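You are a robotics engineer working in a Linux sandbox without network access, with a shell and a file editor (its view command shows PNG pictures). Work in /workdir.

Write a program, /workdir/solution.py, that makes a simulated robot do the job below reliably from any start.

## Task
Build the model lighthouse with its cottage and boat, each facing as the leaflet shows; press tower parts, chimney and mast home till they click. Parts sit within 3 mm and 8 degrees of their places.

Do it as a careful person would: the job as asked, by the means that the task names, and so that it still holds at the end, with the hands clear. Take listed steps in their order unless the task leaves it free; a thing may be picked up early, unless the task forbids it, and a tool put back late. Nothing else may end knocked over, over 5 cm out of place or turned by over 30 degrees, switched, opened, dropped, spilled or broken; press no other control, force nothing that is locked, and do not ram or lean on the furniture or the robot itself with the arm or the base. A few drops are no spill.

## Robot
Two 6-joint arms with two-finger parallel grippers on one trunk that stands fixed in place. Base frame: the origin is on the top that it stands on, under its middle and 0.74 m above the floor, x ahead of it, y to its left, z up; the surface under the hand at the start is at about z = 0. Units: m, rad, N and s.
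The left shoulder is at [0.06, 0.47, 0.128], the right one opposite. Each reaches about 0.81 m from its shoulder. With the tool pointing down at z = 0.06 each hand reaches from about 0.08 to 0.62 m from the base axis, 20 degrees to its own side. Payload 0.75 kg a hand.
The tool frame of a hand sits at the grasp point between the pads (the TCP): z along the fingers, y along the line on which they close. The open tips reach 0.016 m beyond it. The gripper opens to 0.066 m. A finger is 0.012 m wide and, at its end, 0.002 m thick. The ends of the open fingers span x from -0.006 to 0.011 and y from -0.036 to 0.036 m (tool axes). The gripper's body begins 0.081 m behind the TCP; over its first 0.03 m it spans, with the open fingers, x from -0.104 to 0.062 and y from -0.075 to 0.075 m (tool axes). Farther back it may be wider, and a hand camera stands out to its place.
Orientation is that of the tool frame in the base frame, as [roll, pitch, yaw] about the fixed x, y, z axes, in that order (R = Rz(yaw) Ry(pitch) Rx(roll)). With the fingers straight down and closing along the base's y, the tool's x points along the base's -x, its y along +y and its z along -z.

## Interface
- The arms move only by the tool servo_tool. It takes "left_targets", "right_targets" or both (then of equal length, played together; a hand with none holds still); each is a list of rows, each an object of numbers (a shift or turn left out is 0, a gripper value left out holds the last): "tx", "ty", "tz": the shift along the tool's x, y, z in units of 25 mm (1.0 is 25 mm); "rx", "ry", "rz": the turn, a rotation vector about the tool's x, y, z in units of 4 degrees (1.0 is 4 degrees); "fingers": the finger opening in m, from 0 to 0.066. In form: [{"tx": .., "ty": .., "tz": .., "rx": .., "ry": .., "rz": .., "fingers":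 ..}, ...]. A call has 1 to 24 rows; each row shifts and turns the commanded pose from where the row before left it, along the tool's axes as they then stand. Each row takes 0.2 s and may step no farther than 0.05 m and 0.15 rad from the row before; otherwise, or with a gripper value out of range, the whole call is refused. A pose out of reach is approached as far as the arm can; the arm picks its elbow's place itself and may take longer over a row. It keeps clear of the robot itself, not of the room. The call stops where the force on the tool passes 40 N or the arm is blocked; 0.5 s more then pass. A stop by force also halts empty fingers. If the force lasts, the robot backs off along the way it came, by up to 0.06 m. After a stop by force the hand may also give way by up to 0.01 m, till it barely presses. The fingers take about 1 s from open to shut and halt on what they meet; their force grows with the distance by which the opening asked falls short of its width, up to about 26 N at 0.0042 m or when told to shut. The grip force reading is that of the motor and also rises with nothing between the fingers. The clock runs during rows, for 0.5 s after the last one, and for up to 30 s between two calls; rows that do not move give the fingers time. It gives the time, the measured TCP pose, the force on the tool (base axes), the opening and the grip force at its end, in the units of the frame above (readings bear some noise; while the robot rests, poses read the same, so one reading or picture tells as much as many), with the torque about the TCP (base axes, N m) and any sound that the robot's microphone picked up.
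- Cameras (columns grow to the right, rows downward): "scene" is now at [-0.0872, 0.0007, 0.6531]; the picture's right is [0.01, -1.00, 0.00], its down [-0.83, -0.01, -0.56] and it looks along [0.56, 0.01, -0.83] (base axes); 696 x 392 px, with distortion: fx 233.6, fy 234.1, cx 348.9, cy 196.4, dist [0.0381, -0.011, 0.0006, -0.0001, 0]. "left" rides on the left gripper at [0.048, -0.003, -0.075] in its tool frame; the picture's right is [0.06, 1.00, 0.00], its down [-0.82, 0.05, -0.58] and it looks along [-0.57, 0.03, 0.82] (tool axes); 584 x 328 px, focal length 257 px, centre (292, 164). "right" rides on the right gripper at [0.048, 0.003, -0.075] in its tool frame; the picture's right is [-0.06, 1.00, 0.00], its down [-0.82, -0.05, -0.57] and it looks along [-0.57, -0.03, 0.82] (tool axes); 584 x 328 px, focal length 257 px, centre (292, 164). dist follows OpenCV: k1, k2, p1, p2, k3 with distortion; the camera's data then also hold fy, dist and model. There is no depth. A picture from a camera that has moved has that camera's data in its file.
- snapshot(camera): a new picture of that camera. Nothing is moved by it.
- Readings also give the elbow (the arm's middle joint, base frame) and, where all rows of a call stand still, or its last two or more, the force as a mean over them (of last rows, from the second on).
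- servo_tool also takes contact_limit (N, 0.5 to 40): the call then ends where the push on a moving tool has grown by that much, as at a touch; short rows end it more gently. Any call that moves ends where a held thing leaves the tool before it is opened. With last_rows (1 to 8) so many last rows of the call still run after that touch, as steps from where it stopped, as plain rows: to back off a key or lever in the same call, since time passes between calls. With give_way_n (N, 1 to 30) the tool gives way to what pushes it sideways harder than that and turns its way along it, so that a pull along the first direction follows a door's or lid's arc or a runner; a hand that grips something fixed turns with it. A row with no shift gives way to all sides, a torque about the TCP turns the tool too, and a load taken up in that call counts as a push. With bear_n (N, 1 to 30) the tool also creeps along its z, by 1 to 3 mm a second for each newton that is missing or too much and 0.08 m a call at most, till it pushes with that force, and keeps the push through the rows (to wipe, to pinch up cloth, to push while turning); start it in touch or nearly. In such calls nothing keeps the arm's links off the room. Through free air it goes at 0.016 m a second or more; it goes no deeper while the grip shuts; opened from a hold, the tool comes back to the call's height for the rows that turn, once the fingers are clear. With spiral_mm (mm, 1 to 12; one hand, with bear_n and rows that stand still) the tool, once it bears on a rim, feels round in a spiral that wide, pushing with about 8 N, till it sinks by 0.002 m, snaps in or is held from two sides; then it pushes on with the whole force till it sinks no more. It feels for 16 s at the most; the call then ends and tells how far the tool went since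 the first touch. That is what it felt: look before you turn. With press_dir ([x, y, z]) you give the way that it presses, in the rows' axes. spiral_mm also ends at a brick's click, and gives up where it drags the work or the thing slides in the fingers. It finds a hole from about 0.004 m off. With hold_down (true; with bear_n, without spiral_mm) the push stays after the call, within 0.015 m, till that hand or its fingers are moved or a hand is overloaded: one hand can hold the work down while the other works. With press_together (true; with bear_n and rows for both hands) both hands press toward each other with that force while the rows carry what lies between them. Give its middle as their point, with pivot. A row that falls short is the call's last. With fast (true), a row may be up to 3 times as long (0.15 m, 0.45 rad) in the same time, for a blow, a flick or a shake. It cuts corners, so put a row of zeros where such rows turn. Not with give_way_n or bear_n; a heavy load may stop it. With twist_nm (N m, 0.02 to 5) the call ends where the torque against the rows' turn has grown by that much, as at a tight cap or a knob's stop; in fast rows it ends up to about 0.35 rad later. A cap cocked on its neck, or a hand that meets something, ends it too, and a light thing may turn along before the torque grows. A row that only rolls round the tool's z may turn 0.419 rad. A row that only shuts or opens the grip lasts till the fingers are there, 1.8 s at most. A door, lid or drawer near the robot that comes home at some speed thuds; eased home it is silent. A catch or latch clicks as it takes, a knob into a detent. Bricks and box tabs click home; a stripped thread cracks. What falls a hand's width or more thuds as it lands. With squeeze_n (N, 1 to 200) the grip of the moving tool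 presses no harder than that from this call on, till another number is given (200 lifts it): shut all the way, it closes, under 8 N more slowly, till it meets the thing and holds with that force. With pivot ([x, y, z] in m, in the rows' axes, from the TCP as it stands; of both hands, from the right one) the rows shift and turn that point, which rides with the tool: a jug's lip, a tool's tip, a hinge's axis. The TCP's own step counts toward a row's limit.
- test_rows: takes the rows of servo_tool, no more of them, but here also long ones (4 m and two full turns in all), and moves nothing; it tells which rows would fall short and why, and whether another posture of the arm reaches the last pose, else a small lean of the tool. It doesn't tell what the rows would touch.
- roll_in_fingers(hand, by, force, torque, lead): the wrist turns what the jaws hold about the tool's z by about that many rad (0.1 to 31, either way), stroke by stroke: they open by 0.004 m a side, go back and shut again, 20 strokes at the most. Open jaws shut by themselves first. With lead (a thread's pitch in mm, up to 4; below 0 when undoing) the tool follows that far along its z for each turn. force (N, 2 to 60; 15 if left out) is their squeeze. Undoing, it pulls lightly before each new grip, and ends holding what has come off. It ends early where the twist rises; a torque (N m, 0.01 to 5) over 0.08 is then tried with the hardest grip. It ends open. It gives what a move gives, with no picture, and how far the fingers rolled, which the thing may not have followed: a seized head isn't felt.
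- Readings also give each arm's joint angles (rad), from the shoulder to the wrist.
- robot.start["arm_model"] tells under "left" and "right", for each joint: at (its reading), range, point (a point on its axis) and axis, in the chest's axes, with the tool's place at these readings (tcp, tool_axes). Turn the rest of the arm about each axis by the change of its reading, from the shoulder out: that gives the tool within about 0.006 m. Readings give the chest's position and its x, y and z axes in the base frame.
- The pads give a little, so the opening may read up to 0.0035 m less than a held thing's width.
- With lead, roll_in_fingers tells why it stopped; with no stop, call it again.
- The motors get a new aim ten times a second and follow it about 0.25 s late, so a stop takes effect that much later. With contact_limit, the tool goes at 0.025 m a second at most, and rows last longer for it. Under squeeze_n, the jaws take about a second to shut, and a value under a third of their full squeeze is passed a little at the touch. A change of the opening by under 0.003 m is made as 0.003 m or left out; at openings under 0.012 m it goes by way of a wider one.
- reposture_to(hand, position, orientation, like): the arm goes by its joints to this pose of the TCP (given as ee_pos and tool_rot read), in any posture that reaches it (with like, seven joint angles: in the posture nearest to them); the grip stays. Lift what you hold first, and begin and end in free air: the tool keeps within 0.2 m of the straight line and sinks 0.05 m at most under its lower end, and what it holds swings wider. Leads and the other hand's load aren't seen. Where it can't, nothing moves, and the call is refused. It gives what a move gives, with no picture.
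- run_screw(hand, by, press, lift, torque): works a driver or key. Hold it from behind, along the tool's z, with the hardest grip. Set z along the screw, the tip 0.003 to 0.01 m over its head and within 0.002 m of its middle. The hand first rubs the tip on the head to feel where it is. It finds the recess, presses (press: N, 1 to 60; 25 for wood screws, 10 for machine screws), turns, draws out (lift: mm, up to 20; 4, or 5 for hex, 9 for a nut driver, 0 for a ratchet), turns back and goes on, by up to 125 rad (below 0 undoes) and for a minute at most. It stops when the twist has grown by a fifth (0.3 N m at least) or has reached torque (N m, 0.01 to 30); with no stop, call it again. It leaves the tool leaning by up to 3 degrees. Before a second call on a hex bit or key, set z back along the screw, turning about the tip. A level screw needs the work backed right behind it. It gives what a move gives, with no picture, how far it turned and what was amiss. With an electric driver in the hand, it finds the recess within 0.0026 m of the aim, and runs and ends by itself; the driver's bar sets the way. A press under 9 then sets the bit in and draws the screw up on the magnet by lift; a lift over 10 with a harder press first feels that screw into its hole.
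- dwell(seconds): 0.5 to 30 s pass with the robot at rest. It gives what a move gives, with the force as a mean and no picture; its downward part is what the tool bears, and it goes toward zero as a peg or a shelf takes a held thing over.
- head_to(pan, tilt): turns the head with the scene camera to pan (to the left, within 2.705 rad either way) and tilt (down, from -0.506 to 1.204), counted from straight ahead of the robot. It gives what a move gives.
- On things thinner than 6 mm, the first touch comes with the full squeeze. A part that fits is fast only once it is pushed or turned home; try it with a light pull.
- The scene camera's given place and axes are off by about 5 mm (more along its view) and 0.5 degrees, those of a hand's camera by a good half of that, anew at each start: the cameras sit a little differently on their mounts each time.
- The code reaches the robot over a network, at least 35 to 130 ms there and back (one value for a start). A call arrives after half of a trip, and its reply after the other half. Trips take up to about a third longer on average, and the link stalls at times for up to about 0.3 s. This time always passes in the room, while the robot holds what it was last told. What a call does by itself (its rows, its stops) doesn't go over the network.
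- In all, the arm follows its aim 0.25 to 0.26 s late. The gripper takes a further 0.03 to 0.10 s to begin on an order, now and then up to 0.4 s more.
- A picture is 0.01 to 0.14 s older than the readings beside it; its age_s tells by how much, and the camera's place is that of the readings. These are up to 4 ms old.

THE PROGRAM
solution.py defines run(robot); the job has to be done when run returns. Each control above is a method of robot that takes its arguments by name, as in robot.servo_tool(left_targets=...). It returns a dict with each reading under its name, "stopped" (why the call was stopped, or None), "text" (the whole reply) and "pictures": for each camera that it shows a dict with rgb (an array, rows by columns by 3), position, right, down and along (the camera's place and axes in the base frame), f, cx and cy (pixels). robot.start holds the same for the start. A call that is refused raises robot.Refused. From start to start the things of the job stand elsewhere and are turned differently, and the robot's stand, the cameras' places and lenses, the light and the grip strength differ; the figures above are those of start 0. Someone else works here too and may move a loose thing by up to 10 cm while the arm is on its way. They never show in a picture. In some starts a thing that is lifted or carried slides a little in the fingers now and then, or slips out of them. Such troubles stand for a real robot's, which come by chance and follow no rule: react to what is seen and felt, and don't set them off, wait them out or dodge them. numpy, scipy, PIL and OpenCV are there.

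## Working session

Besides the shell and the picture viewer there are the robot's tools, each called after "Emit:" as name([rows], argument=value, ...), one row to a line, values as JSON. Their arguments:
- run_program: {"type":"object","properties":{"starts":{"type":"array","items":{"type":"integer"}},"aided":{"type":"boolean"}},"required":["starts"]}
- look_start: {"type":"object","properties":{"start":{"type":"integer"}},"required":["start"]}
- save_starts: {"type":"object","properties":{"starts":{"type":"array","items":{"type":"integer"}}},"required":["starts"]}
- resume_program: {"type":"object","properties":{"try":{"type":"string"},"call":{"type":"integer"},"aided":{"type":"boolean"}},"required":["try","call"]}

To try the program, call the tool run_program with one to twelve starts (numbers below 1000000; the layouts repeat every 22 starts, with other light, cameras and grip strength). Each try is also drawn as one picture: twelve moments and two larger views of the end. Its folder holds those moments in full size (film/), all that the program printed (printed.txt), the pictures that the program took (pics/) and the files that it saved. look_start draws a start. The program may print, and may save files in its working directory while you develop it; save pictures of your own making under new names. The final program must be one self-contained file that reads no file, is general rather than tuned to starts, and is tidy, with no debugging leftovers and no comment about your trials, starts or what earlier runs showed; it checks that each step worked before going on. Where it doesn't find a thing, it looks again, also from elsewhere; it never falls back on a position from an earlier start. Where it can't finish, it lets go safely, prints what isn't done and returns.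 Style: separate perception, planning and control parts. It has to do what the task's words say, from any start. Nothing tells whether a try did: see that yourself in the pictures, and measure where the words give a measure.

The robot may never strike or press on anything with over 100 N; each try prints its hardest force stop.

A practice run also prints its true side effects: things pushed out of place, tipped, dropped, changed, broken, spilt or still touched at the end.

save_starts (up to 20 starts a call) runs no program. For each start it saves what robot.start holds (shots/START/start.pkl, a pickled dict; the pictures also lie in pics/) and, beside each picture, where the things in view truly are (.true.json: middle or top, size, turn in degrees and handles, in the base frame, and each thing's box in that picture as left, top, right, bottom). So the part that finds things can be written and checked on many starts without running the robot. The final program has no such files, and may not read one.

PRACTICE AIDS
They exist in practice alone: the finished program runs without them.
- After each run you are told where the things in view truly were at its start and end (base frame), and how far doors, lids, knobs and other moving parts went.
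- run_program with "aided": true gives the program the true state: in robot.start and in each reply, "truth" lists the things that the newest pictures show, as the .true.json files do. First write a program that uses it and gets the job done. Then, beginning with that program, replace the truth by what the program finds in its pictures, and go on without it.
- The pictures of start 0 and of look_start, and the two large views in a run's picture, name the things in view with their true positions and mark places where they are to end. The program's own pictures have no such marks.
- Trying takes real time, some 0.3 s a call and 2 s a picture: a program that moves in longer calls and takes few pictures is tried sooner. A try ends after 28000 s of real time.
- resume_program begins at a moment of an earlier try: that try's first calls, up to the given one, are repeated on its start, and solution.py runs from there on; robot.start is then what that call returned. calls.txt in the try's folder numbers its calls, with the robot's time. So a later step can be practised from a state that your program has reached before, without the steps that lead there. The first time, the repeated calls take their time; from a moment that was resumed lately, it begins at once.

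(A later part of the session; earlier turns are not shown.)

```bash
cd /workdir && cat src/50_belief.py src/55_world.py
```

```text
# ======================================================================================
# Perception: the joint estimate of arms, cameras and things
# ======================================================================================

class Belief:
    """A Kalman filter over small corrections to everything that is only roughly known."""

    def __init__(self):
        self.covariance = np.zeros((0, 0))
        self.owners = []

    def enrol(self, owner, covariance):
        """Gives an owner its slots in the state."""
        start = len(self.covariance)
        self.covariance = np.pad(self.covariance, (0, len(covariance)))
        self.owners.append(owner)
        owner.slots = slice(start, start + len(covariance))
        self.reset(owner.slots, covariance)

    def reset(self, slots, covariance):
        self.covariance[slots] = self.covariance[:, slots] = 0
        self.covariance[slots, slots] = covariance

    def locate(self, node):
        """The pose of a node in the base frame, and how it depends on the state."""
        pose, own = node.local()
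        matrix = np.zeros((6, len(self.covariance)))
        matrix[:, node.slots] = own
        if node.parent is None:
            return pose, matrix
        above, inherited = self.locate(node.parent)
        axes = above[:3, :3]
        return above @ pose, lever(axes @ pose[:3, 3]) @ inherited + np.kron(np.eye(2), axes) @ matrix

    def relative(self, node, other):
        """The pose of a node, and how its place relative to another depends on the state."""
        pose, matrix = self.locate(node)
        if other is not None:
            base, base_matrix = self.locate(other)
            matrix = matrix - lever(pose[:3, 3] - base[:3, 3]) @ base_matrix
        return pose, matrix

    def doubt(self, node, other=None):
        matrix = self.relative(node, other)[1]
        return matrix @ self.covariance @ matrix.T

    def absorb(self, matrix, prior, step, information):
        """Takes in a fit that moved a relative pose with this prior by step."""
        gain = np.linalg.solve(prior, matrix @ self.covariance).T
        shrink = prior - np.linalg.inv(np.linalg.inv(prior) + information)
        self.covariance = self.covariance - gain @ shrink @ gain.T
        self.covariance = (self.covariance + self.covariance.T) / 2
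        change = gain @ step
        for owner in self.owners:
            owner.correct(change[owner.slots])

    def measure(self, node, other, pose, information):
        """Takes in that a node has this pose, judged from the other node, in the ways that the information covers."""
        now, matrix = self.relative(node, other)
        prior = matrix @ self.covariance @ matrix.T + spread(0.02 * MM, 0.01 * DEG)
        step = np.linalg.solve(np.linalg.inv(prior) + information, information @ difference(pose, now))
        self.absorb(matrix, prior, step, information)

    def attach(self, node, parent, noise):
        """Hangs a node on another parent where it stands, adding noise given in the base frame."""
        pose, matrix = self.relative(node, parent)
        above = np.eye(4) if parent is None else self.locate(parent)[0]
        back = np.kron(np.eye(2), above[:3, :3].T)
        change = np.eye(len(self.covariance))
        change[node.slots] = back @ matrix
        self.covariance = change @ self.covariance @ change.T
        self.covariance[node.slots, node.slots] += back @ noise @ back.T
        node.parent, node.pose = parent, inverse(above) @ pose


class Node:
    """A rigid frame with a pose in its parent's frame, or in the base frame."""

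    def __init__(self, belief, pose, covariance, parent=None):
        self.pose, self.parent = pose, parent
        belief.enrol(self, covariance)

    def local(self):
        return self.pose, np.eye(6)

    def correct(self, change):
        self.pose = nudge(self.pose, change)

    def placed(self):
        return self.local()[0] if self.parent is None else self.parent.placed() @ self.pose


class Thing(Node):
    def __init__(self, belief, name, kind, pose, covariance):
        super().__init__(belief, pose, covariance)
        self.name, self.kind = name, kind
        self.lost = False        # it isn't where it was
        self.examined = False    # how it lies and faces has been seen from close by
        self.suspect = False     # it was left at its place, but not as it should be
        self.home = False        # it has been seen to sit in its place

    def known(self):
        return not self.lost and (not isinstance(self.parent, Thing) or self.parent.known())

    def middle(self):
        return apply(self.placed(), self.kind.mesh.middle)

    def upright(self):
        return self.placed()[2, 2] > 0.97


class Tool(Node):
    """Where an arm's tool truly is: its readings corrected by joint offsets, a shifted and tilted base,
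    and a small local error that fades as the arm moves on."""

    PRIOR = np.diag(np.r_[np.array([1.5, 1.2, 1.5, 4.5, 3, 3]) * DEG, [7 * MM] * 3, [0.5 * DEG] * 2] ** 2)
    LOCAL = spread(0.6 * MM, 0.15 * DEG)

    def __init__(self, belief, side, joints):
        self.belief, self.side, self.joints, self.parent = belief, side, joints, None
        self.errors = np.zeros(17)
        belief.enrol(self, np.pad(self.PRIOR, (0, 6)) + np.pad(self.LOCAL, (11, 0)))

    def correct(self, change):
        self.errors = self.errors + change

    def base(self):
        return nudge(frame(SHOULDER[self.side]), np.r_[self.errors[6:11], 0]) @ frame(-SHOULDER[self.side])

    def links_at(self, joints):
        base = self.base()
        upper, fore, tool = (base @ link for link in links(self.side, joints + self.errors[:6]))
        return upper, fore, frame(tool[..., :3, 3] + self.errors[11:14], cv2.Rodrigues(self.errors[14:])[0] @ tool[..., :3, :3])

    def at(self, joints):
        return self.links_at(joints)[2]

    def joints_for(self, pose):
        """The joint readings at which the tool truly has this pose."""
        pose = frame(pose[..., :3, 3] - self.errors[11:14], cv2.Rodrigues(-self.errors[14:])[0] @ pose[..., :3, :3])
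        return backward(self.side, inverse(self.base()) @ pose) - self.errors[:6]

    def local(self):
        pose = self.at(self.joints)
        return pose, np.c_[jacobian(self.side, self.joints + self.errors[:6]),
                           lever(pose[:3, 3] - SHOULDER[self.side])[:, :5], np.eye(6)]

    def note(self, joints):
        """Takes a new reading."""
        kept = np.exp(-norm((joints - self.joints) * (1, 1, 1, 0.4, 0.6, 0.3)) / 0.4)
        slots, covariance = slice(self.slots.stop - 6, self.slots.stop), self.belief.covariance
        self.joints = joints
        self.errors[11:] *= kept
        covariance[slots] *= kept
        covariance[:, slots] *= kept
        covariance[slots, slots] += (1 - kept ** 2) * self.LOCAL
# ======================================================================================
# Perception: the world
# ======================================================================================

def reading(reply, side):
    return frame(reply[side + "_ee_pos"], Rotation.from_euler("xyz", reply[side + "_tool_rot"]).as_matrix())


def joints_in(reply, side):
    """The joint angles; the pose is read more finely than the joints are."""
    coarse, fine = np.delete(reply[side + "_joint angles"], 2), backward(side, reading(reply, side))
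    return fine if np.abs(fine - coarse).max() < 0.03 else coarse


@dataclass(eq=False)
class Shot:
    """A hand camera's picture with the state of its arm."""
    view: View
    side: str
    joints: np.ndarray
    qualities: dict = field(default_factory=dict)    # of the fit of each thing
    absent: list = field(default_factory=list)       # the things that should show plainly, but don't

    def sight(self, target):
        return unit(target - self.view.pose[:3, 3])


class Ground:
    """A map of the table: how far each place is from its edge, and from clutter that lies on it."""

    CELL, CLUTTER_TOP = 0.005, 0.15

    def __init__(self):
        self.low = WORKSPACE[0] - WORKSPACE[1] - 0.2
        self.shape = np.rint(2 * (WORKSPACE[1] + 0.2) / self.CELL).astype(int)
        self.inland, self.room = np.ones(self.shape), np.ones(self.shape)

    def survey(self, view, things, middle):
        """Maps the table that has these things on it and reaches to the middle."""
        places = np.pad(np.moveaxis(np.indices(self.shape), 0, -1) * self.CELL + self.low, ((0, 0), (0, 0), (0, 1)))
        pixels = view.pixels(places)
        seen = view.lookup(view.usable, pixels)
        known = seen & view.lookup(view.cover([apply(thing.placed(), thing.kind.mesh.hull) for thing in things], 2), pixels)
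        tones = view.lookup(view.tones(), pixels) - PALETTE["table"][:3]
        bare = opened(seen & (norm(tones / (0.12, 0.16, 1)) < 1), 3)
        regions = cv2.connectedComponents((bare | known).astype("u1"))[1]
        low = view.lookup(view.cover([apply(thing.placed(), thing.kind.mesh.hull) for thing in things if thing.kind.mesh.high[2] < 0.02]), pixels)
        cells = np.argwhere((regions == regions[self.cells(middle[None])]) & (bare | low))
        table = cv2.fillConvexPoly(np.zeros(self.shape, "u1"), cv2.convexHull(cells[:, ::-1].astype("i4")), 1)
        self.inland = cv2.distanceTransform(table, cv2.DIST_L2, 5) * self.CELL
        own = (np.min([norm(places - SHOULDER[side]) for side in SIDES], 0) < 0.24) | (places[..., 0] < 0.15)
        clutter = opened((self.inland > 0) & seen & ~bare & ~known & ~own, 13)
        clutter |= np.abs(places[..., 1]) > WORKSPACE[1, 1] + 0.12
        self.room = np.minimum(cv2.distanceTransform((~clutter).astype("u1"), cv2.DIST_L2, 5) * self.CELL, 1)

    def cells(self, points):
        return tuple(np.clip(np.rint((points[:, :2] - self.low) / self.CELL).astype(int), 0, self.shape - 1).T)

    def distance(self, points):
        """How far points are from the table and the clutter on it."""
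        return np.minimum(points[:, 2], np.hypot(self.room[self.cells(points)], np.maximum(points[:, 2] - self.CLUTTER_TOP, 0)))

    def firm(self, points, margin):
        return self.inland[self.cells(points)] > margin


def opened(mask, width):
    """The parts of a mask that are at least so many cells wide."""
    return cv2.morphologyEx(mask.astype("u1"), cv2.MORPH_OPEN, cv2.getStructuringElement(cv2.MORPH_ELLIPSE, (width, width))) > 0


class World:
    """What is known about the things on the table, the arms and their cameras."""

    def __init__(self, start):
        self.belief, self.things, self.ground = Belief(), {}, Ground()
        self.tools = {side: Tool(self.belief, side, joints_in(start, side)) for side in SIDES}
        self.openings = {side: start[side + "_opening"] for side in SIDES}
        self.clicks = 0        # the joints that have snapped home and not popped out
        self.popped = False    # a joint has popped out since all were last shut
        self.mounts = {side: inverse(reading(start, side)) @ View(start["pictures"][side]).pose for side in SIDES}
        self.cameras = {side: Node(self.belief, self.mounts[side], MOUNT_DOUBT, self.tools[side]) for side in SIDES}

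    def put(self, name, kind, pose, covariance, beside=None):
        """Enters a thing, or gives a known one a fresh place. The covariance may be relative to another node."""
        if name not in self.things:
            self.things[name] = Thing(self.belief, name, kind, pose, covariance)
        thing = self.things[name]
        thing.pose, thing.parent, thing.lost = pose if beside is None else inverse(beside.placed()) @ pose, beside, False
        self.belief.reset(thing.slots, np.zeros((6, 6)))
        self.belief.attach(thing, None, covariance)
        return thing

    def loosen(self, thing, noise):
        """Allows for a thing having shifted by so much (base frame)."""
        self.belief.attach(thing, thing.parent, noise)

    def hear(self, reply):
        sounds = reply.get("heard") or ""
        self.clicks += sounds.count("snap") - sounds.count("pop")
        self.popped |= "pop" in sounds
        return reply

    def fitted(self):
        return [self.things[kind.name] for kind in PARTS if kind.name in self.things and self.things[kind.name].home]

    def undone(self, *more):
        """How many joints of the fitted pieces, and of any more, have yet to click."""
        return sum(thing.kind.clicks for thing in {*more, *self.fitted()}) - self.clicks

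    def clicked(self, thing):
        return thing.kind.clicks and self.undone(thing) <= 0

    def present(self):
        return [thing for thing in self.things.values() if thing.known()]

    def knows(self, name):
        return name in self.things and self.things[name].known()

    def held(self, side):
        return [thing for thing in self.present() if thing.parent is self.tools[side]]

    def near(self, place, reach):
        """The things within reach of a place, nearest first."""
        distances = {thing: norm(thing.middle() - place) - thing.kind.mesh.radius for thing in self.present()}
        return sorted((thing for thing in distances if distances[thing] < reach), key=distances.get)

    def seat(self, kind):
        """Where a piece belongs."""
        return self.things[kind.on].placed() @ frame(np.array(kind.seat) * MM)

    def own_seat(self, thing):
        """Of the poses in which a piece sits in its place, the one nearest to how it is turned now."""
        kind = thing.kind
        seats = self.seat(kind) @ frame(rotation=turn(2, np.arange(0, 360, 1 if kind.round else 360 / kind.fold) * DEG))
        if kind.reversible:
            seats = np.r_[seats, seats @ frame(2 * kind.mesh.middle, turn(1, np.pi))]
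        return seats[(seats[:, :3, :3] * thing.placed()[:3, :3]).sum((1, 2)).argmax()]

    def misfit(self, thing):
        """How far the lower end of a piece is from its place, and how far the piece is tilted and turned."""
        place, seat = self.seat(thing.kind)[:3, 3], self.own_seat(thing)
        return np.r_[apply(thing.placed() @ inverse(seat), place) - place, difference(thing.placed(), seat)[3:]]

    def sits(self, thing, height=2.6 * MM):
        """Whether a piece is on its peg, no more than so high over its place."""
        miss = self.misfit(thing)
        return norm(miss[:2]) < 2.8 * MM and miss[2] < height and norm(miss[3:5]) < 6 * DEG and abs(miss[5]) < 7.5 * DEG

    def on_peg(self, thing):
        return self.sits(thing, (thing.kind.depth - 2) * MM)

    def reseat(self, thing, height, covariance):
        """Supposes a piece to be at a height over its place."""
        support = self.things[thing.kind.on]
        thing.pose, thing.parent = inverse(support.placed()) @ shifted(self.own_seat(thing), UP * height), support
        thing.lost = False
        self.belief.reset(thing.slots, covariance)

    def floor(self, points):
        """The height of the table, tray or island under points."""
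        heights = np.zeros(len(points))
        for thing in self.present():
            for pose, half, _ in thing.kind.solids if thing.kind.name in ("tray", "island") else ():
                inside = (np.abs(apply(inverse(thing.placed() @ pose), points)[:, :2]) < half[:2]).all(1)
                heights = np.maximum(heights, (pose[2, 3] + half[2]) * inside * (half[:2].min() > 0.02))
        return heights

    def bodies(self, without=None):
        return [(thing.kind.mesh, thing.placed()) for thing in self.present() if thing is not without]

    def take(self, picture, side):
        """Makes a shot of a hand camera's picture, with the fingers masked."""
        view, tool = View(picture), self.tools[side]
        joints = backward(side, view.pose @ inverse(self.mounts[side]))
        if np.abs(joints - tool.joints).max() < 0.05:
            tool.note(joints)
        view.pose = self.cameras[side].placed()
        view.usable &= ~view.cover([apply(tool.placed(), cloud) for cloud in finger_hulls(self.openings[side])], 2)
        return Shot(view, side, tool.joints)

    def views(self, shots):
        """The views of shots, placed by what is now known about the arms."""
        for shot in shots:
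            shot.view.pose = self.tools[shot.side].at(shot.joints) @ self.cameras[shot.side].pose
        return [shot.view for shot in shots]

    def match(self, view, camera, thing, slack=0):
        """Fits a thing in a view. Gives None if it is out of sight."""
        pose, matrix = self.belief.relative(thing, camera)
        bodies = [(thing.kind.mesh, pose)] + self.bodies(thing)
        outline = view.outline(bodies)
        if outline is None or len(outline.points) * outline.gap < 30 or outline.share < 0.2:
            return None
        prior = matrix @ self.belief.covariance @ matrix.T + view.bias(thing.kind.mesh, pose, outline) + slack
        fit = register(view, bodies, prior, outline)
        if fit is None:
            return None
        colours = colour_match(view, [(thing.kind.mesh, fit.pose)] + bodies[1:])
        found = Match(matrix, prior, difference(fit.pose, pose), fit.information, fit.quality * min(colours / 0.45, 1),
                     outline.share)
        if surprise(found.step, prior) > 30:
            found.quality = 0.0
        return found

    def sight(self, shot, thing, slack=None):
        """Fits a thing in a shot and learns from it; slack is how far it may have been shifted since it was last seen.

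        Gives the quality of the fit, or None if the thing is out of sight.
        """
        view, camera = shot.view, self.cameras[shot.side]
        view.pose = camera.placed()
        found = self.match(view, camera, thing)
        if found is None:
            return None
        freer = None if slack is None else self.match(view, camera, thing, slack)
        if freer and freer.quality > max(found.quality - 0.03, GOOD_FIT) and surprise(freer.step, found.prior) > 14:
            self.loosen(thing, slack)
            found = self.match(view, camera, thing) or found
        if found.quality > GOOD_FIT:
            self.belief.absorb(found.matrix, found.prior, found.step, found.information)
            view.pose = camera.placed()
        shot.qualities[thing.name] = found.quality
        if found.quality < POOR_FIT and found.share > 0.45:
            shot.absent.append(thing)
        return found.quality


@dataclass
class Match:
    matrix: np.ndarray          # how the thing's pose, judged from the camera, depends on the state
    prior: np.ndarray
    step: np.ndarray            # from the expected pose to the one that fits
    information: np.ndarray
    quality: float
    share: float                # how much of the thing's edges is in sight


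def surprise(step, covariance):
    return step @ np.linalg.solve(covariance, step)


MOUNT_DOUBT = spread(1.6 * MM, 0.25 * DEG)
GOOD_FIT, POOR_FIT = 0.4, 0.25
```

```bash
cd /workdir && cat src/85_hands.py src/90_job.py
```

```text
# ======================================================================================
# Control: picking, fitting and pressing
# ======================================================================================

SLIPS = (spread(3 * MM, 7 * DEG), spread(7 * MM, 18 * DEG))    # so far a piece may have slid in the fingers
EMPTY = 0.0015    # fingers that shut to this opening hold nothing
TOUCH, PRESSES = 9, (27, 30, 33)        # the greatest forces for trying a piece on its peg and for pressing it home
ALOFT = 0.12      # from this height on, a small push from the side undoes the joints of the tower


def untried(misses):
    """Where a peg most likely is, from where it is thought to be, after it has been missed at these places."""
    places = np.mgrid[-4:4.1:0.25, -4:4.1:0.25].reshape(2, -1).T * MM
    nearness = np.exp(-(norm(places - np.reshape(misses, (-1, 1, 2))) / (1.3 * MM)) ** 2)
    return places[(np.log(1 - 0.7 * nearness).sum(0) - 0.5 * (norm(places) / (1.5 * MM)) ** 2).argmax()]


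class Handler:
    """Carries out one move."""

    def __init__(self, scout, move):
        self.scout, self.world, self.move = scout, scout.world, move
        self.arm, self.thing = scout.arms[move.side], move.thing
        self.width = None     # the opening when the piece was gripped
        self.close = False    # the fingers are down among the things

    def holding(self):
        return self.thing.parent is self.arm.tool

    def opening(self):
        return self.world.openings[self.arm.side]

    def joints(self, tool, shift=0):
        joints = self.arm.tool.joints_for(shifted(tool, shift))
        if not np.isfinite(joints).all():
            raise Trouble(f"the {self.arm.side} arm can't reach so far")
        return joints

    def glide(self, tool, start, end, steps):
        """Creeps along a line of shifts from a pose that may change as more becomes known."""
        self.close = True
        for shift in np.linspace(start, end, steps + 1)[1:]:
            self.arm.creep(self.joints(tool(), shift))

    def draw_back(self, fitting):
        arm = self.arm
        start = arm.tool.at(arm.aim)
        over, clear = approach(self.thing.kind, start, fitting)
        if np.isfinite([arm.tool.joints_for(shifted(start, shift)) for shift in (over, clear)]).all():
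            self.glide(lambda: start, 0 * over, over, 4)
            arm.follow([self.joints(start, clear)], 0.012)
        else:
            arm.follow([arm.aim - (0, 0.08, 0, 0, 0, 0)], 0.008)
        self.close = False

    def watch(self, things, shifted_by):
        """Takes a look, making sure that the loose things around are still where they were."""
        shot = self.scout.look(self.arm, things, shifted_by)
        for thing in self.scout.audit(shot):
            raise Trouble(f"the {thing.name} isn't where it was")
        return shot

    def watch_resting(self):
        thing = self.thing
        self.watch(self.scout.landmarks(thing.middle(), thing) + [thing], {thing: resting_doubt(thing.kind, thing.placed(), 4 * MM, 8 * DEG)})

    def watch_held(self, others=(), shifted_by=()):
        """Looks at how the fingers have the piece, and at other things."""
        thing = self.thing
        if abs(self.opening() - self.width) > 2.5 * MM:
            raise Trouble(f"the fingers no longer hold the {thing.name} properly")
        self.world.loosen(thing, spread(0.15 * MM, 0.25 * DEG))
        shot = self.watch([thing, *others], {thing: SLIPS[0], **dict(shifted_by)})
        if shot.qualities.get(thing.name, 1) < GOOD_FIT and (self.world.sight(shot, thing, SLIPS[1]) or 0) < POOR_FIT:
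            raise Trouble(f"the {thing.name} doesn't show where the fingers should have it")

    def grasp_pose(self):
        return self.thing.placed() @ self.move.hold.tool

    def grasp(self):
        arm, thing = self.scout.call(self.move.side), self.thing
        thing.pose = self.move.source if thing.parent is None else inverse(thing.parent.placed()) @ self.move.source
        over, clear = approach(thing.kind, self.grasp_pose(), False)
        arm.grip(opening_for(self.move.hold.width))
        arm.travel(self.joints(self.grasp_pose(), clear))
        for start, end, steps in ((clear, (clear + over) / 2, 2), ((clear + over) / 2, over, 3), (over, 3 * MM * UP, 4)):
            self.watch_resting()
            self.glide(self.grasp_pose, start, end, steps)
        self.watch_resting()
        self.close_in()

    def close_in(self):
        """Brings the open fingers the last bit to the piece, and shuts them."""
        arm, thing, hold = self.arm, self.thing, self.move.hold
        for _ in range(5):
            arm.creep(self.joints(self.grasp_pose()))
            if norm(arm.error()) < 1.2 * MM:
                break
        if norm(arm.error()) > 4 * MM:
            raise Trouble(f"the fingers don't get down to the {thing.name}")
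        arm.grip(0)
        self.width, thing.examined = self.opening(), False
        if not max(hold.width - 0.004 if hold.exact else 0.005, EMPTY) < self.width < hold.width + 0.003:
            raise Trouble(f"the fingers don't get hold of the {thing.name}")
        self.take_hold()

    def lift(self):
        self.draw_back(self.thing.kind.rise > self.thing.kind.depth)
        self.watch_held()

    def take_hold(self):
        """Enters that the piece has been drawn between the pads and now rides with the tool."""
        world, thing, tool, hold = self.world, self.thing, self.arm.tool, self.move.hold
        centre, across, pose = tool.placed()[:3, 3], tool.placed()[:3, 1], thing.placed()
        noise = spread(0.5 * MM, (1.5 if hold.exact else 15) * DEG)
        noise[:3, :3] += np.outer(across, across) * (2 * MM) ** 2
        world.belief.attach(thing, tool, noise)
        if hold.exact:
            row = np.r_[across, np.cross(pose[:3, :3] @ hold.contact, across)]
            middle = shifted(pose, across * ((centre - apply(pose, hold.contact)) @ across))
            world.belief.measure(thing, tool, middle, np.outer(row, row) / (0.3 * MM) ** 2)

    def let_go(self, fitting):
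        """Opens the fingers, leaving the piece in its seat or on the ground."""
        arm, thing = self.arm, self.thing
        arm.relax()
        if fitting:
            self.world.reseat(thing, 0, spread(0.8 * MM, 1.5 * DEG))
        else:
            self.world.belief.attach(thing, None, spread(0.5 * MM, DEG))
        thing.suspect = fitting
        arm.grip(opening_for(self.move.hold.width, fitting))

    def back_off(self):
        """Gets clear after trouble. A piece that is no longer between the fingers is lost."""
        arm, thing = self.arm, self.thing
        arm.relax()
        if self.holding() and (thing.home or self.world.clicked(thing) or self.world.on_peg(thing)):
            self.let_go(True)
        elif self.holding():
            arm.grip(0)
            if self.opening() < EMPTY:
                self.world.belief.attach(thing, None, spread(MM, DEG))
                thing.lost, thing.suspect = True, self.move.final and norm(self.world.misfit(thing)[:2]) < 0.03
        elif self.close:
            arm.grip(max(opening_for(self.move.hold.width), self.opening()))
        if self.close:
            self.draw_back(True)

    def lower(self, stroke, point, aim, done):
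        """Lowers a point of the piece onto an aim, and on till done or till it stands firmly on something."""
        force = 0
        for _ in range(20):
            before = point()
            if done() or force > TOUCH:
                break
            if before[2] > aim[2] + 0.7 * MM and force <= 3:
                stroke.steer(0.5 * np.r_[aim[:2] - stroke.landing(before, aim[2]), 0])
            stroke.push(force, max(force - 3, 0))
            force = force + 3 if point()[2] > before[2] - 0.7 * MM else max(force - 3, 0)

    def set_down(self):
        """Puts the piece on the table or a tray."""
        arm, thing, target, hold = self.arm, self.thing, self.move.target, self.move.hold

        def tool():
            pose = target @ (inverse(thing.pose) if hold.exact else hold.tool)
            lowest = apply(pose @ thing.pose, thing.kind.mesh.hull)[:, 2].min()
            return shifted(pose, UP * (self.world.floor(target[None, :3, 3])[0] - lowest))

        over, clear = approach(thing.kind, tool(), False)
        arm.travel(self.joints(tool(), clear))
        self.scout.look(arm, [thing] + self.scout.landmarks(target[:3, 3], thing), {thing: SLIPS[0]})
        self.glide(tool, clear, over, 4)
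        self.glide(tool, over, 6 * MM * UP, 3)

        def point():
            return (arm.tool.placed() - tool())[:3, 3]

        self.lower(Stroke(arm), point, np.zeros(3), lambda: point()[2] < -8 * MM)
        self.let_go(False)
        self.draw_back(False)

    def surroundings(self):
        """The island, what the piece goes onto and the other fitted pieces around."""
        below = [self.world.things[kind.name] for kind in stack(self.thing.kind)[-2::-1]]
        return [self.world.things["island"], *below[:3], *[other for other in self.world.near(self.thing.middle(), 0.1) if other.home][:3]]

    def watch_fit(self):
        island = self.world.things["island"]
        self.watch_held(self.surroundings(), {island: resting_doubt(island.kind, island.placed(), 3 * MM, 1.5 * DEG)})

    def miss(self):
        return self.world.misfit(self.thing)[:3]

    def fit(self):
        """Takes the piece over its peg and tries it on, looking again after a few tries; then finishes it."""
        thing, world, kind, misses = self.thing, self.world, self.thing.kind, []
        seat, aloft = inverse(world.seat(kind)) @ self.move.target, world.seat(kind)[2, 3] > ALOFT

        def tool():
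            return world.seat(kind) @ seat @ inverse(thing.pose)

        over, clear = approach(kind, tool(), True)
        hover = UP * (kind.depth + 6) * MM
        self.arm.travel(self.joints(tool(), clear))
        self.watch_fit()
        self.glide(tool, clear, over, 4)
        for _ in range(4):
            self.watch_fit()
            self.glide(tool, over, hover, int(norm(over - hover) / (4 * MM)) + 1)
            self.watch_fit()
            if self.try_on(misses):
                if aloft and kind.clicks and not world.clicked(thing):
                    self.grip_afresh()
                return self.finish(0 if aloft and not kind.clicks else PRESSES[0])
            self.arm.relax()
            self.glide(tool, hover, over, 2)
        raise Trouble(f"the {thing.name} doesn't go onto its peg")

    def try_on(self, misses):
        """Lowers the piece a few times, each time where its peg most likely is. Tells whether it has gone on."""
        stroke, depth = Stroke(self.arm), self.thing.kind.depth * MM

        def entered():
            return self.world.clicked(self.thing) or self.miss()[2] < depth - 3.3 * MM

        for _ in range(3):
            self.lower(stroke, self.miss, np.r_[untried(misses), depth], entered)
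            if entered():
                return True
            misses.append(self.miss()[:2])
            stroke.steer(0.7 * np.r_[untried(misses) - misses[-1], 0])
            for effort in (1, 1, 2, 2, 3):
                if self.miss()[2] < depth + 2 * MM:
                    stroke.lift(effort)
        return False

    def finish(self, most):
        """Presses the piece home with no more than a force, lets go and looks whether it sits."""
        world, thing = self.world, self.thing
        if most:
            self.press(most if thing.kind.clicks else TOUCH)
            self.arm.relax()
        self.let_go(True)
        self.draw_back(True)
        shows = self.watch_fitted()
        if not (world.clicked(thing) or (shows and world.sits(thing))):
            raise Trouble(f"the {thing.name} doesn't sit in its place")
        self.scout.accept(thing)

    def watch_fitted(self):
        """Looks at the piece that has been let go. Tells whether it shows."""
        island = self.world.things["island"]
        doubts = {self.thing: SLIPS[0], island: resting_doubt(island.kind, island.placed(), 3 * MM, 1.5 * DEG)}
        return self.thing not in self.scout.look(self.arm, self.surroundings() + [self.thing], doubts).absent

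    def grip_afresh(self):
        """Lets the piece settle on its peg and grips it again, free of strain."""
        self.let_go(True)
        if not (self.watch_fitted() and self.world.on_peg(self.thing)):
            raise Trouble(f"the {self.thing.name} hasn't stayed on its peg")
        self.close_in()

    def press(self, most):
        """Pushes straight down, harder step by step till it clicks or the pads slide."""
        stroke, start = Stroke(self.arm), self.miss()
        stroke.stay, last = self.arm.tool.joints + LAG_RESTING, start
        with suppress(Trouble):
            for force in range(3, most + 1, 3):
                for _ in range(4):
                    if self.world.clicked(self.thing) or self.arm.force() > 36:
                        return
                    stroke.push(force, force + 1)
                    now = self.miss()
                    sunk, aside, last = last[2] - now[2], (now - start) * (1, 1, 0), now
                    if now[2] < -4.5 * MM or (force > 15 and now[2] < -1.5 * MM and sunk > 1.2 * MM):
                        return
                    stroke.steer(-sunk * UP - 0.7 * unit(aside) * max(norm(aside) - 0.3 * MM, 0))
                    if norm(aside) < 1.2 * MM and sunk < 1.5 * MM:
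                        break
# ======================================================================================
# Control: the job
# ======================================================================================

MOST_STEPS = 14    # for one part


class Job:
    def __init__(self, robot):
        self.robot, self.world = robot, World(robot.start)
        self.arms = {side: Arm(robot, self.world, side) for side in SIDES}
        self.scout = Scout(robot, self.world, self.arms)
        self.handler, self.failed, self.steps = None, {kind: [] for kind in PARTS}, Counter()
        self.unheard = 0    # joints that wouldn't click, however they were pressed

    def pending(self):
        return [kind for kind in PARTS if kind not in [thing.kind for thing in self.world.fitted()]]

    def attempt(self, action, *arguments):
        """Tells whether an action worked, and gets clear if it didn't."""
        try:
            action(*arguments)
            return True
        except (Trouble, self.robot.Refused, np.linalg.LinAlgError) as trouble:
            print(f"Trying again: {trouble}")
            if self.handler is not None:
                self.failed[self.handler.thing.kind].append(self.handler.move)
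                with suppress(Trouble, self.robot.Refused):
                    self.handler.back_off()
            return False

    def prepare(self):
        for action in (self.brace, self.scout.survey_table, self.scout.take_stock):
            if not any(self.attempt(action) for _ in range(3)):
                raise GiveUp("the kit can't be made out")

    def brace(self):
        for arm in self.arms.values():
            arm.sync(arm.tool.joints + LAG_RESTING)

    def build(self):
        while self.pending():
            kind = self.pending()[0]
            self.step(kind)
            if kind not in self.pending():
                self.secure(self.world.things[kind.name])
            if not self.pending():
                self.attempt(self.scout.review)

    def step(self, kind):
        self.steps[kind] += 1
        if self.steps[kind] > MOST_STEPS:
            raise GiveUp(f"the {kind.name} can't be got into its place")
        self.attempt(self.advance, kind)

    def advance(self, kind):
        """Takes a part one move toward its place."""
        world, scout, handler = self.world, self.scout, self.handler
        if handler is not None and handler.holding():
            scout.find_fixtures()
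            return self.put_away()
        self.handler = None
        scout.find_fixtures()
        if kind.name in world.things and world.things[kind.name].suspect:
            scout.inspect(world.things[kind.name])
        scout.find_missing()
        thing = world.things[kind.name]
        if thing.parent is not None and (world.sits(thing) or world.clicked(thing)):
            return scout.accept(thing)
        covered = any(other.parent is thing for other in world.present())
        if covered or (world.on_peg(thing) and self.steps[kind] % 3):
            return self.press_again(thing, PRESSES[0])
        if thing.parent is None and not thing.examined and (kind.facings > 1 or not thing.upright() or self.steps[kind] > 1):
            scout.examine(thing)
            scout.find_missing()
        self.carry(thing)

    def carry(self, thing):
        self.world.clicks += min(self.world.undone(), 0)
        handler = self.handler = Handler(self.scout, plan_move(self.world, thing, self.failed[thing.kind]))
        handler.grasp()
        handler.lift()
        if handler.move.final:
            handler.move = plan_onward(self.world, handler.move, True)
        handler.fit() if handler.move.final else handler.set_down()

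    def press_again(self, thing, most):
        self.handler = None
        self.scout.find_fixtures()
        self.handler = Handler(self.scout, plan_press(self.world, thing, self.failed[thing.kind]))
        self.handler.grasp()
        self.handler.finish(most)

    def secure(self, latest):
        """Presses fitted pieces again as long as a joint is undone. A piece clicks only when it is pressed itself."""
        world = self.world
        fitted = sorted((thing for thing in world.fitted() if thing.kind.clicks),
                        key=lambda thing: (stack(thing.kind)[0] is not stack(latest.kind)[0], thing.kind is PARTS[0]))
        for most in PRESSES[1:]:
            for thing in fitted:
                if world.undone() > 0 and (thing is latest or world.popped):
                    self.attempt(self.press_again, thing, most)
        self.unheard += max(world.undone(), 0)
        world.clicks, world.popped = world.clicks + max(world.undone(), 0), False

    def wind_up(self):
        """Puts down what is still held, takes the hands away and tells what isn't done."""
        handler = self.handler
        if handler is not None and handler.holding() and not any(self.attempt(self.put_away) for _ in range(2)):
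            print(f"The {handler.thing.name} is still in the {handler.arm.side} hand.")
        self.handler = None
        for side in SIDES:
            if not self.world.held(side):
                self.attempt(self.scout.park, side)
        if self.unheard:
            print(f"Not done: {self.unheard} of the joints gave no click.")
        if self.pending():
            print("Not done: " + ", ".join(kind.name for kind in self.pending()) + ".")
        elif not self.unheard:
            print("The model is built.")

    def put_away(self):
        self.handler.move = plan_onward(self.world, self.handler.move, False)
        self.handler.set_down()


def run(robot):
    job = Job(robot)
    try:
        job.prepare()
        job.build()
    except GiveUp as reason:
        print(f"Giving up: {reason}.")
    finally:
        job.wind_up()
```

```bash
cd /workdir && cat src/70_arm.py src/80_scout.py
```

```text
# ======================================================================================
# Control: one arm
# ======================================================================================

ROW_SHIFT, ROW_TURN = 0.025, 4 * DEG
LAG_RISING = np.array([3, -8, 0, 8, 7, 8]) * 0.001    # by so much the command leads a joint whose angle grows
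LAG_FALLING = np.array([-3, -31, -12, -8, -7, -8]) * 0.001
LAG_RESTING = (LAG_RISING + LAG_FALLING) / 2
SHOULDER_SLACK = (-0.024, -0.009)    # a shoulder whose command leads it by anything between these stays put


class Arm:
    """Moves one soft arm, keeping track of the pose that it has been told to take."""

    def __init__(self, robot, world, side):
        self.robot, self.world, self.side, self.tool = robot, world, side, world.tools[side]
        self.command = reading(robot.start, side)
        self.aim = self.tool.joints    # where the joints are meant to be
        self.reply = robot.start

    def digest(self, reply):
        for side in SIDES:
            self.world.tools[side].note(joints_in(reply, side))
            self.world.openings[side] = reply[side + "_opening"]
        self.reply = self.world.hear(reply)
        if reply["stopped"]:
            self.command, self.aim = reading(reply, self.side), self.tool.joints
            raise Trouble(reply["stopped"])

    def send(self, commands, fingers=None):
        """Plays commanded joint angles as rows."""
        poses = [self.command]
        for pose in forward(self.side, np.array(commands)):
            last, step = poses[-1], difference(pose, poses[-1])
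            count = int(max(norm(step[:3]) / 0.048, norm(step[3:]) / 0.145)) + 1
            poses += [nudge(last, step * share) for share in np.arange(1, count + 1) / count]
        for first in range(0, len(poses) - 1, 24):
            batch = poses[first:first + 25]
            steps = [difference(inverse(last) @ pose, np.eye(4)) / np.repeat([ROW_SHIFT, ROW_TURN], 3) for last, pose in zip(batch, batch[1:])]
            rows = [dict(zip(("tx", "ty", "tz", "rx", "ry", "rz"), step.tolist())) for step in steps]
            if fingers is not None:
                rows[0]["fingers"] = float(np.clip(fingers, 0, WIDE_OPEN))
            reply = self.robot.servo_tool(**{self.side + "_targets": rows})
            self.command = batch[-1]
            self.digest(reply)

    def sync(self, command):
        """Sets the command outright by the robot's own joint move, as rows only ever add to it."""
        pose = forward(self.side, command)
        try:
            reply = self.robot.reposture_to(hand=self.side, position=pose[:3, 3].tolist(), like=np.insert(command, 2, 0).tolist(),
                                            orientation=Rotation.from_matrix(pose[:3, :3]).as_euler("xyz").tolist())
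        except self.robot.Refused:
            return
        self.command = pose
        self.digest(reply)

    def commanded(self):
        joints = backward(self.side, self.command)
        return joints if np.abs(joints - self.tool.joints).max() < 0.6 else self.tool.joints

    def sweep(self, start, end, pace, eased=False):
        """Commands along the straight line between two sets of joint angles, at most a pace apart."""
        if not np.isfinite(end).all():
            raise Trouble(f"the {self.side} arm can't reach so far")
        count = 1
        while True:
            shares = np.linspace(0, 1, count + 1)
            line = start + (end - start) * (shares - eased * np.sin(2 * np.pi * shares) / 9)[:, None]
            poses = forward(self.side, line)
            steps = np.array([difference(after, before) for before, after in zip(poses, poses[1:])])
            excess = max(norm(steps[:, :3]).max() / pace, norm(steps[:, 3:]).max() / min(6 * pace, 0.14))
            if excess <= 1:
                return list(line[1:])
            count = max(count + 1, int(count * excess))

    def follow(self, path, pace=0.04):
        """Moves through sets of joint angles, leading each joint by what its friction will hold back."""
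        commands, start = [self.commanded()], self.tool.joints
        for end in path:
            lag = np.where(np.abs(end - start) < 0.002, commands[-1] - start, np.where(end > start, LAG_RISING, LAG_FALLING))
            commands += self.sweep(commands[-1], start + lag, 0.03)
            commands += self.sweep(start + lag, end + lag, pace, eased=True)
            start = end
        self.aim = start
        self.send(commands[1:])

    def travel(self, goal):
        """Goes to these joint angles round whatever is in the way."""
        if not np.isfinite(goal).all():
            raise Trouble(f"the {self.side} arm can't reach so far")
        self.follow(plan_path(self.world, self.side, goal))
        self.sync(self.commanded())

    def creep(self, aim):
        """A short step that also makes up for most of the error left by the last."""
        command = self.commanded() + aim - self.aim + 0.6 * (self.aim - self.tool.joints)
        way = aim[1] - self.tool.joints[1]
        if abs(way) > 0.003:
            command[1] = max(command[1], aim[1] + SHOULDER_SLACK[1]) if way > 0 else min(command[1], aim[1] + SHOULDER_SLACK[0])
        self.aim = aim
        self.command_to(command)

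    def command_to(self, command):
        self.send(self.sweep(self.commanded(), command, 0.005))

    def relax(self):
        """Stops pushing, and stays where it is."""
        self.aim = self.tool.joints
        self.command_to(self.aim + LAG_RESTING)

    def force(self):
        return norm(np.array(self.reply[self.side + "_contact_force"]))

    def error(self):
        """How far the fingertips are from where they are meant to be."""
        return apply(self.tool.placed(), PAD / 2) - apply(self.tool.at(self.aim), PAD / 2)

    def grip(self, opening):
        self.send([self.commanded()] * 2, fingers=opening)

    def shoot(self):
        return self.world.take(self.world.hear(self.robot.snapshot(camera=self.side))["pictures"][self.side], self.side)


class Stroke:
    """Lowers and lifts the tool by the shoulder, whose lag tells the force, while the waist and the wrist steer it sideways."""

    STEERING = [0, 1, 3, 4]
    BREAKAWAY = 0.006    # beyond the lag at which the shoulder comes to rest

    def __init__(self, arm):
        self.arm, self.stay = arm, arm.commanded()

    def matrix(self):
        return jacobian(self.arm.side, self.arm.tool.joints)[:3]

    def landing(self, point, height):
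        """Where the shoulder takes a point of the tool when it lowers it to a height."""
        way = self.matrix()[:, 1]
        return (point + way * (height - point[2]) / way[2])[:2]

    def steer(self, shift):
        self.stay[self.STEERING] += np.linalg.pinv(self.matrix()[:, self.STEERING]) @ shift

    def send(self, lag, brace=0):
        command = self.stay + brace
        command[1] = self.arm.tool.joints[1] + lag
        self.arm.aim = self.arm.tool.joints
        self.arm.command_to(command)

    def push(self, force, borne):
        """Sinks by a little, or pushes with this force. The other joints are braced for the force that is borne."""
        per_newton = yielding(self.arm.side, self.arm.tool.joints, -UP)
        self.send(LAG_RISING[1] + self.BREAKAWAY + force * per_newton[1], borne * per_newton)

    def lift(self, effort):
        self.send(LAG_FALLING[1] - effort * self.BREAKAWAY)
# ======================================================================================
# Control: looking around
# ======================================================================================

HEAD_POSES = ((0, 0.9), (0.3, 0.75), (-0.3, 0.75), (0, 1.15), (0, 0.55))    # pan and tilt
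SEARCH_PLACES = ((0.62, 0.25), (0.65, 0.05), (0.42, 0.3), (0.38, 0.05), (0.42, -0.3), (0.62, -0.3), (0.65, -0.1),
                 (0.5, 0.5), (0.25, 0.2), (0.25, -0.2), (0.5, -0.5))
STANDINGS = ((0.2, spread(1.5 * MM, 3 * DEG)), (1, spread(3 * MM, 7 * DEG)), (1, spread(6 * MM, 18 * DEG)))    # share of the peg's height, doubt
FACING_EVIDENCE = 150    # in pixels times log odds
PARKED = np.array([0.0, -0.25, 1.55, 0, 1.3, 0])


def oblique_and_new(target, shots, slant=35 * DEG, fronts=np.zeros((1, 3))):
    """Rates lines of sight: best are those at a slant, well apart from the earlier shots' and against the fronts."""
    earlier = np.reshape([shot.sight(target) for shot in shots], (-1, 3))

    def merit(sights):
        apart = np.arccos(np.clip(sights @ earlier.T, -1, 1)).min(1, initial=1.2)
        return 3 * apart - ((np.arccos(-sights[:, 2]) - slant) / (18 * DEG)) ** 2 + 9 * np.maximum(-sights @ fronts.T, 0).mean(1)
    return merit


class Scout:
    """Takes the cameras where they are needed, and keeps the world up to date."""

    def __init__(self, robot, world, arms):
        self.robot, self.world, self.arms = robot, world, arms
        self.blanks = {kind: [] for kind in PARTS}    # places where a close look didn't find a part

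    def park(self, side):
        if np.abs(self.arms[side].tool.joints - PARKED).max() > 0.15:
            self.arms[side].travel(PARKED)

    def call(self, side):
        """Gives an arm the table to itself."""
        if not self.world.held(OTHER[side]):
            self.park(OTHER[side])
        return self.arms[side]

    def overview(self, pan, tilt):
        self.world.hear(self.robot.head_to(pan=pan, tilt=tilt))
        return View(self.world.hear(self.robot.snapshot(camera="scene"))["pictures"]["scene"])

    def spot(self, view, kind, names, allowed):
        """Looks for large things of one kind in a picture of the whole table."""
        world = self.world
        for guess in [] if all(map(world.knows, names)) else guess_places(world, [view], kind, [np.eye(4)], allowed, len(names) + 1):
            wanted = [name for name in names if not world.knows(name)]
            if wanted and guess.score > 0.38 and not any(clashes(guess, thing) for thing in world.present()):
                world.put(wanted[0], kind, guess.pose, resting_doubt(kind, guess.pose, 10 * MM, 1.5 * DEG))
        return all(map(world.knows, names))

    def survey_table(self):
        """Finds the leaflet's stand, gets the arms out of the picture, and finds the island, the trays and any clutter."""
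        world = self.world
        for pose in HEAD_POSES:
            if world.knows("leaflet") or self.spot(self.overview(*pose), KINDS["leaflet"], ["leaflet"], lambda places: places[:, 0] < 0.45):
                break
        for side in SIDES:
            self.park(side)
        for pose in HEAD_POSES:
            view = self.overview(*pose)
            if self.spot(view, KINDS["island"], ["island"], in_workspace):
                complete = self.spot(view, KINDS["tray"], ["first tray", "second tray"], lambda places: world.ground.firm(places, 0.05))
                world.ground.survey(view, world.present(), world.things["island"].middle())
                if complete:
                    return
        if not world.knows("island"):
            raise Trouble("the island isn't to be seen")

    def look(self, arm, things, shifted=()):
        """Takes a picture and fits things in it, in this order; shifted tells how far some may have been shifted."""
        shot = arm.shoot()
        for thing in dict.fromkeys(things):
            self.world.sight(shot, thing, dict(shifted).get(thing))
        return shot

    def visit(self, sides, target, distance, merit):
        """Takes a hand's camera to a view of a target; gives the arm, or None."""
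        plan = plan_view(self.world, [side for side in sides if not self.world.held(side)], target, distance, merit)
        if plan is None:
            return None
        arm = self.call(plan[0])
        if self.world.openings[arm.side] < WIDE_OPEN - 0.004:
            arm.grip(WIDE_OPEN)
        with suppress(Trouble):
            arm.travel(plan[1])
            return arm
        return None

    def survey_kit(self):
        """Looks at the island and the trays with both hands, which also shows where the hands truly are."""
        world, shots = self.world, []
        for side in SIDES:
            fixtures = [thing for thing in world.present() if thing.kind.name in ("island", "tray")]
            for thing in fixtures:
                if thing.kind.name == "island" or thing.placed()[1, 3] * SHOULDER[side][1] > 0:
                    target, earlier = thing.placed()[:3, 3], []
                    for _ in range(2):
                        arm = self.visit([side], target, 0.16 + 0.85 * thing.kind.mesh.radius, oblique_and_new(target, earlier))
                        if arm is not None:
                            earlier.append(self.look(arm, [thing] + [other for other in fixtures if other is not thing]))
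                    shots += earlier
        return shots

    def landmarks(self, place, but=None):
        """The known things around a place by which a camera can tell where it is, the island first."""
        things = [thing for thing in self.world.near(place, 0.13) if thing is not but and thing.kind.name != "leaflet"]
        return [self.world.things["island"]] + things[:7]

    def audit(self, shot):
        """Marks the loose things that a shot should show, but doesn't, as lost. Gives those that matter."""
        gone = [thing for thing in shot.absent if thing.parent is None]
        for thing in gone:
            thing.lost = True
        return [thing for thing in gone if thing.kind.on or thing.kind.large]

    def possible(self, kind, places):
        """Whether a part is worth looking for at these places."""
        blanks = np.reshape(self.blanks[kind], (-1, 1, 3))
        reach = np.min([norm((places - SHOULDER[side])[:, :2]) for side in SIDES], 0)
        return self.world.ground.firm(places, 0) & (reach > 0.22) & (norm((places - blanks)[..., :2]) > 0.02).all(0)

    def take_stock(self):
        """Finds all parts; those that aren't clear from afar get a closer look."""
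        world = self.world
        for thing, score in identify(world, world.views(self.survey_kit()), first_rests, self.possible, (0.55, 0.4)).items():
            if score < 0.55:
                self.examine(thing)
        self.search(first_rests)
        for thing in world.present():
            if thing.kind.stand and thing.upright():
                place = thing.placed()[:3, 3] * (1, 1, 0)
                world.put(thing.kind.stand, KINDS[thing.kind.stand], frame(place + UP * world.floor(place[None])), spread(MM, DEG), thing)

    def examine(self, thing):
        """Looks at a loose piece from close by till it is clear how it lies and faces, or that it isn't there."""
        world, kind, shots, fronts, place = self.world, thing.kind, [], np.zeros((1, 3)), thing.middle()
        for _ in range(5):
            arm = self.visit(SIDES, place, 0.15, oblique_and_new(place, shots, 40 * DEG, fronts))
            if arm is None:
                break
            shots.append(self.look(arm, self.landmarks(place, thing)))
            if len(shots) <= 2:
                score = recognise(world, world.views(shots), thing, place)
                if thing.lost or (len(shots) == 1 and (score < 0.6 or not thing.upright())):
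                    continue
            elif thing.lost:
                break
            clear = True
            if kind.facings > 1 and thing.upright():
                poses, scores = facings(world, world.views(shots), thing)
                likely = poses[scores > -FACING_EVIDENCE]
                thing.pose, fronts = poses[scores.argmax()], -likely[:, :3, 1]
                clear = (likely[:, :3, 0] @ thing.pose[:3, 0]).min() > np.cos(12 * DEG)
            if (world.sight(shots[-1], thing) or 0) > GOOD_FIT and clear:
                break
        thing.examined = not thing.lost
        if thing.lost:
            self.blanks[kind].append(place)

    def inspect(self, thing):
        """Looks from two sides how a piece stands at its place. It is lost if it isn't there."""
        world, shots, place = self.world, [], self.world.own_seat(thing)[:3, 3]
        if world.clicked(thing):
            return world.reseat(thing, 0, STANDINGS[0][1])
        thing.lost, thing.suspect, thing.home = True, False, False
        for _ in range(2):
            arm = self.visit(SIDES, place, 0.17, oblique_and_new(place, shots, 60 * DEG))
            if arm is None:
                break
            shots.append(self.look(arm, self.landmarks(place)))
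            for height, doubt in STANDINGS if thing.lost else ():
                world.reseat(thing, height * thing.kind.depth * MM, doubt)
                thing.lost = (world.sight(shots[-1], thing) or 0) < GOOD_FIT
                if not thing.lost:
                    break
            else:
                world.sight(shots[-1], thing) if thing.known() else None
        thing.examined = not thing.lost

    def accept(self, thing):
        """Enters that a piece sits in its place."""
        world, support = self.world, self.world.things[thing.kind.on]
        play = (0.15 * DEG, 0.15 * DEG, 1.5 * DEG) if thing.kind.clicks else (0.3 * DEG, 0.3 * DEG, 3 * DEG)
        world.belief.measure(thing, support, world.own_seat(thing), np.linalg.inv(spread(0.3 * MM, play)))
        thing.home, thing.suspect = True, False

    def review(self):
        """Looks again at the pieces that no click holds. Those that have left their places become suspect."""
        world = self.world
        for root in [kind for kind in PARTS if kind.on == "island" and not kind.clicks]:
            things = [thing for thing in world.fitted() if stack(thing.kind)[0] is root and not thing.kind.clicks]
            place = things[-1].middle()
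            arm = self.visit(SIDES, place, 0.19, oblique_and_new(place, [], 50 * DEG))
            if arm is not None:
                shot = self.look(arm, self.landmarks(place) + things, dict.fromkeys(things, STANDINGS[1][1]))
                for thing in things:
                    if thing in shot.absent or not world.sits(thing):
                        thing.home, thing.suspect = False, True

    def search(self, resting):
        """Looks for the missing parts: around the places where they were last seen, and then all over the table."""
        world, shots, lasts, visits = self.world, [], {}, Counter()
        places = [np.array([x, y, 0]) for x, y in SEARCH_PLACES]
        while places:
            missing = [kind for kind in PARTS if not world.knows(kind.name)]
            if not missing:
                return
            for kind in missing:
                if kind.name in world.things and not self.blanks[kind]:
                    lasts.setdefault(kind, world.things[kind.name].middle() * (1, 1, 0))
            kind = min(missing, key=lambda kind: visits[kind] + 3 * (kind not in lasts))
            places.sort(key=lambda place: norm(place - lasts.get(kind, place)))
            target = lasts[kind] if kind in lasts and visits[kind] < 3 else places.pop(0)
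            visits[kind] += 1
            arm = self.visit(SIDES, target, 0.26, oblique_and_new(target, shots[-2:], 25 * DEG))
            if arm is not None:
                shots.append(self.look(arm, self.landmarks(target)))
                self.audit(shots[-1])
                self.find_fixtures()
                thresholds = (0.5, 0.2) if len(shots) > 1 else (0.6,)
                for thing in identify(world, world.views(shots[-2:]), resting, self.possible, thresholds):
                    self.examine(thing)

    def find_fixtures(self):
        """Finds the island and the trays again if any of them has been moved."""
        moved = [thing for thing in self.world.things.values() if thing.lost and thing.kind.large]
        if moved:
            self.survey_table()
        for thing in moved:
            target, shots = thing.middle(), []
            for _ in range(2 * thing.known()):
                arm = self.visit(SIDES, target, 0.3, oblique_and_new(target, shots))
                if arm is not None:
                    shots.append(self.look(arm, [thing] + self.landmarks(target)))
            if not thing.known():
                del self.world.things[thing.name]

    def find_missing(self):
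        self.find_fixtures()
        for _ in range(2):
            self.blanks = {kind: [] for kind in PARTS}
            self.search(rests)
        for kind in PARTS:
            if not self.world.knows(kind.name):
                raise GiveUp(f"the {kind.name} isn't to be found")
```

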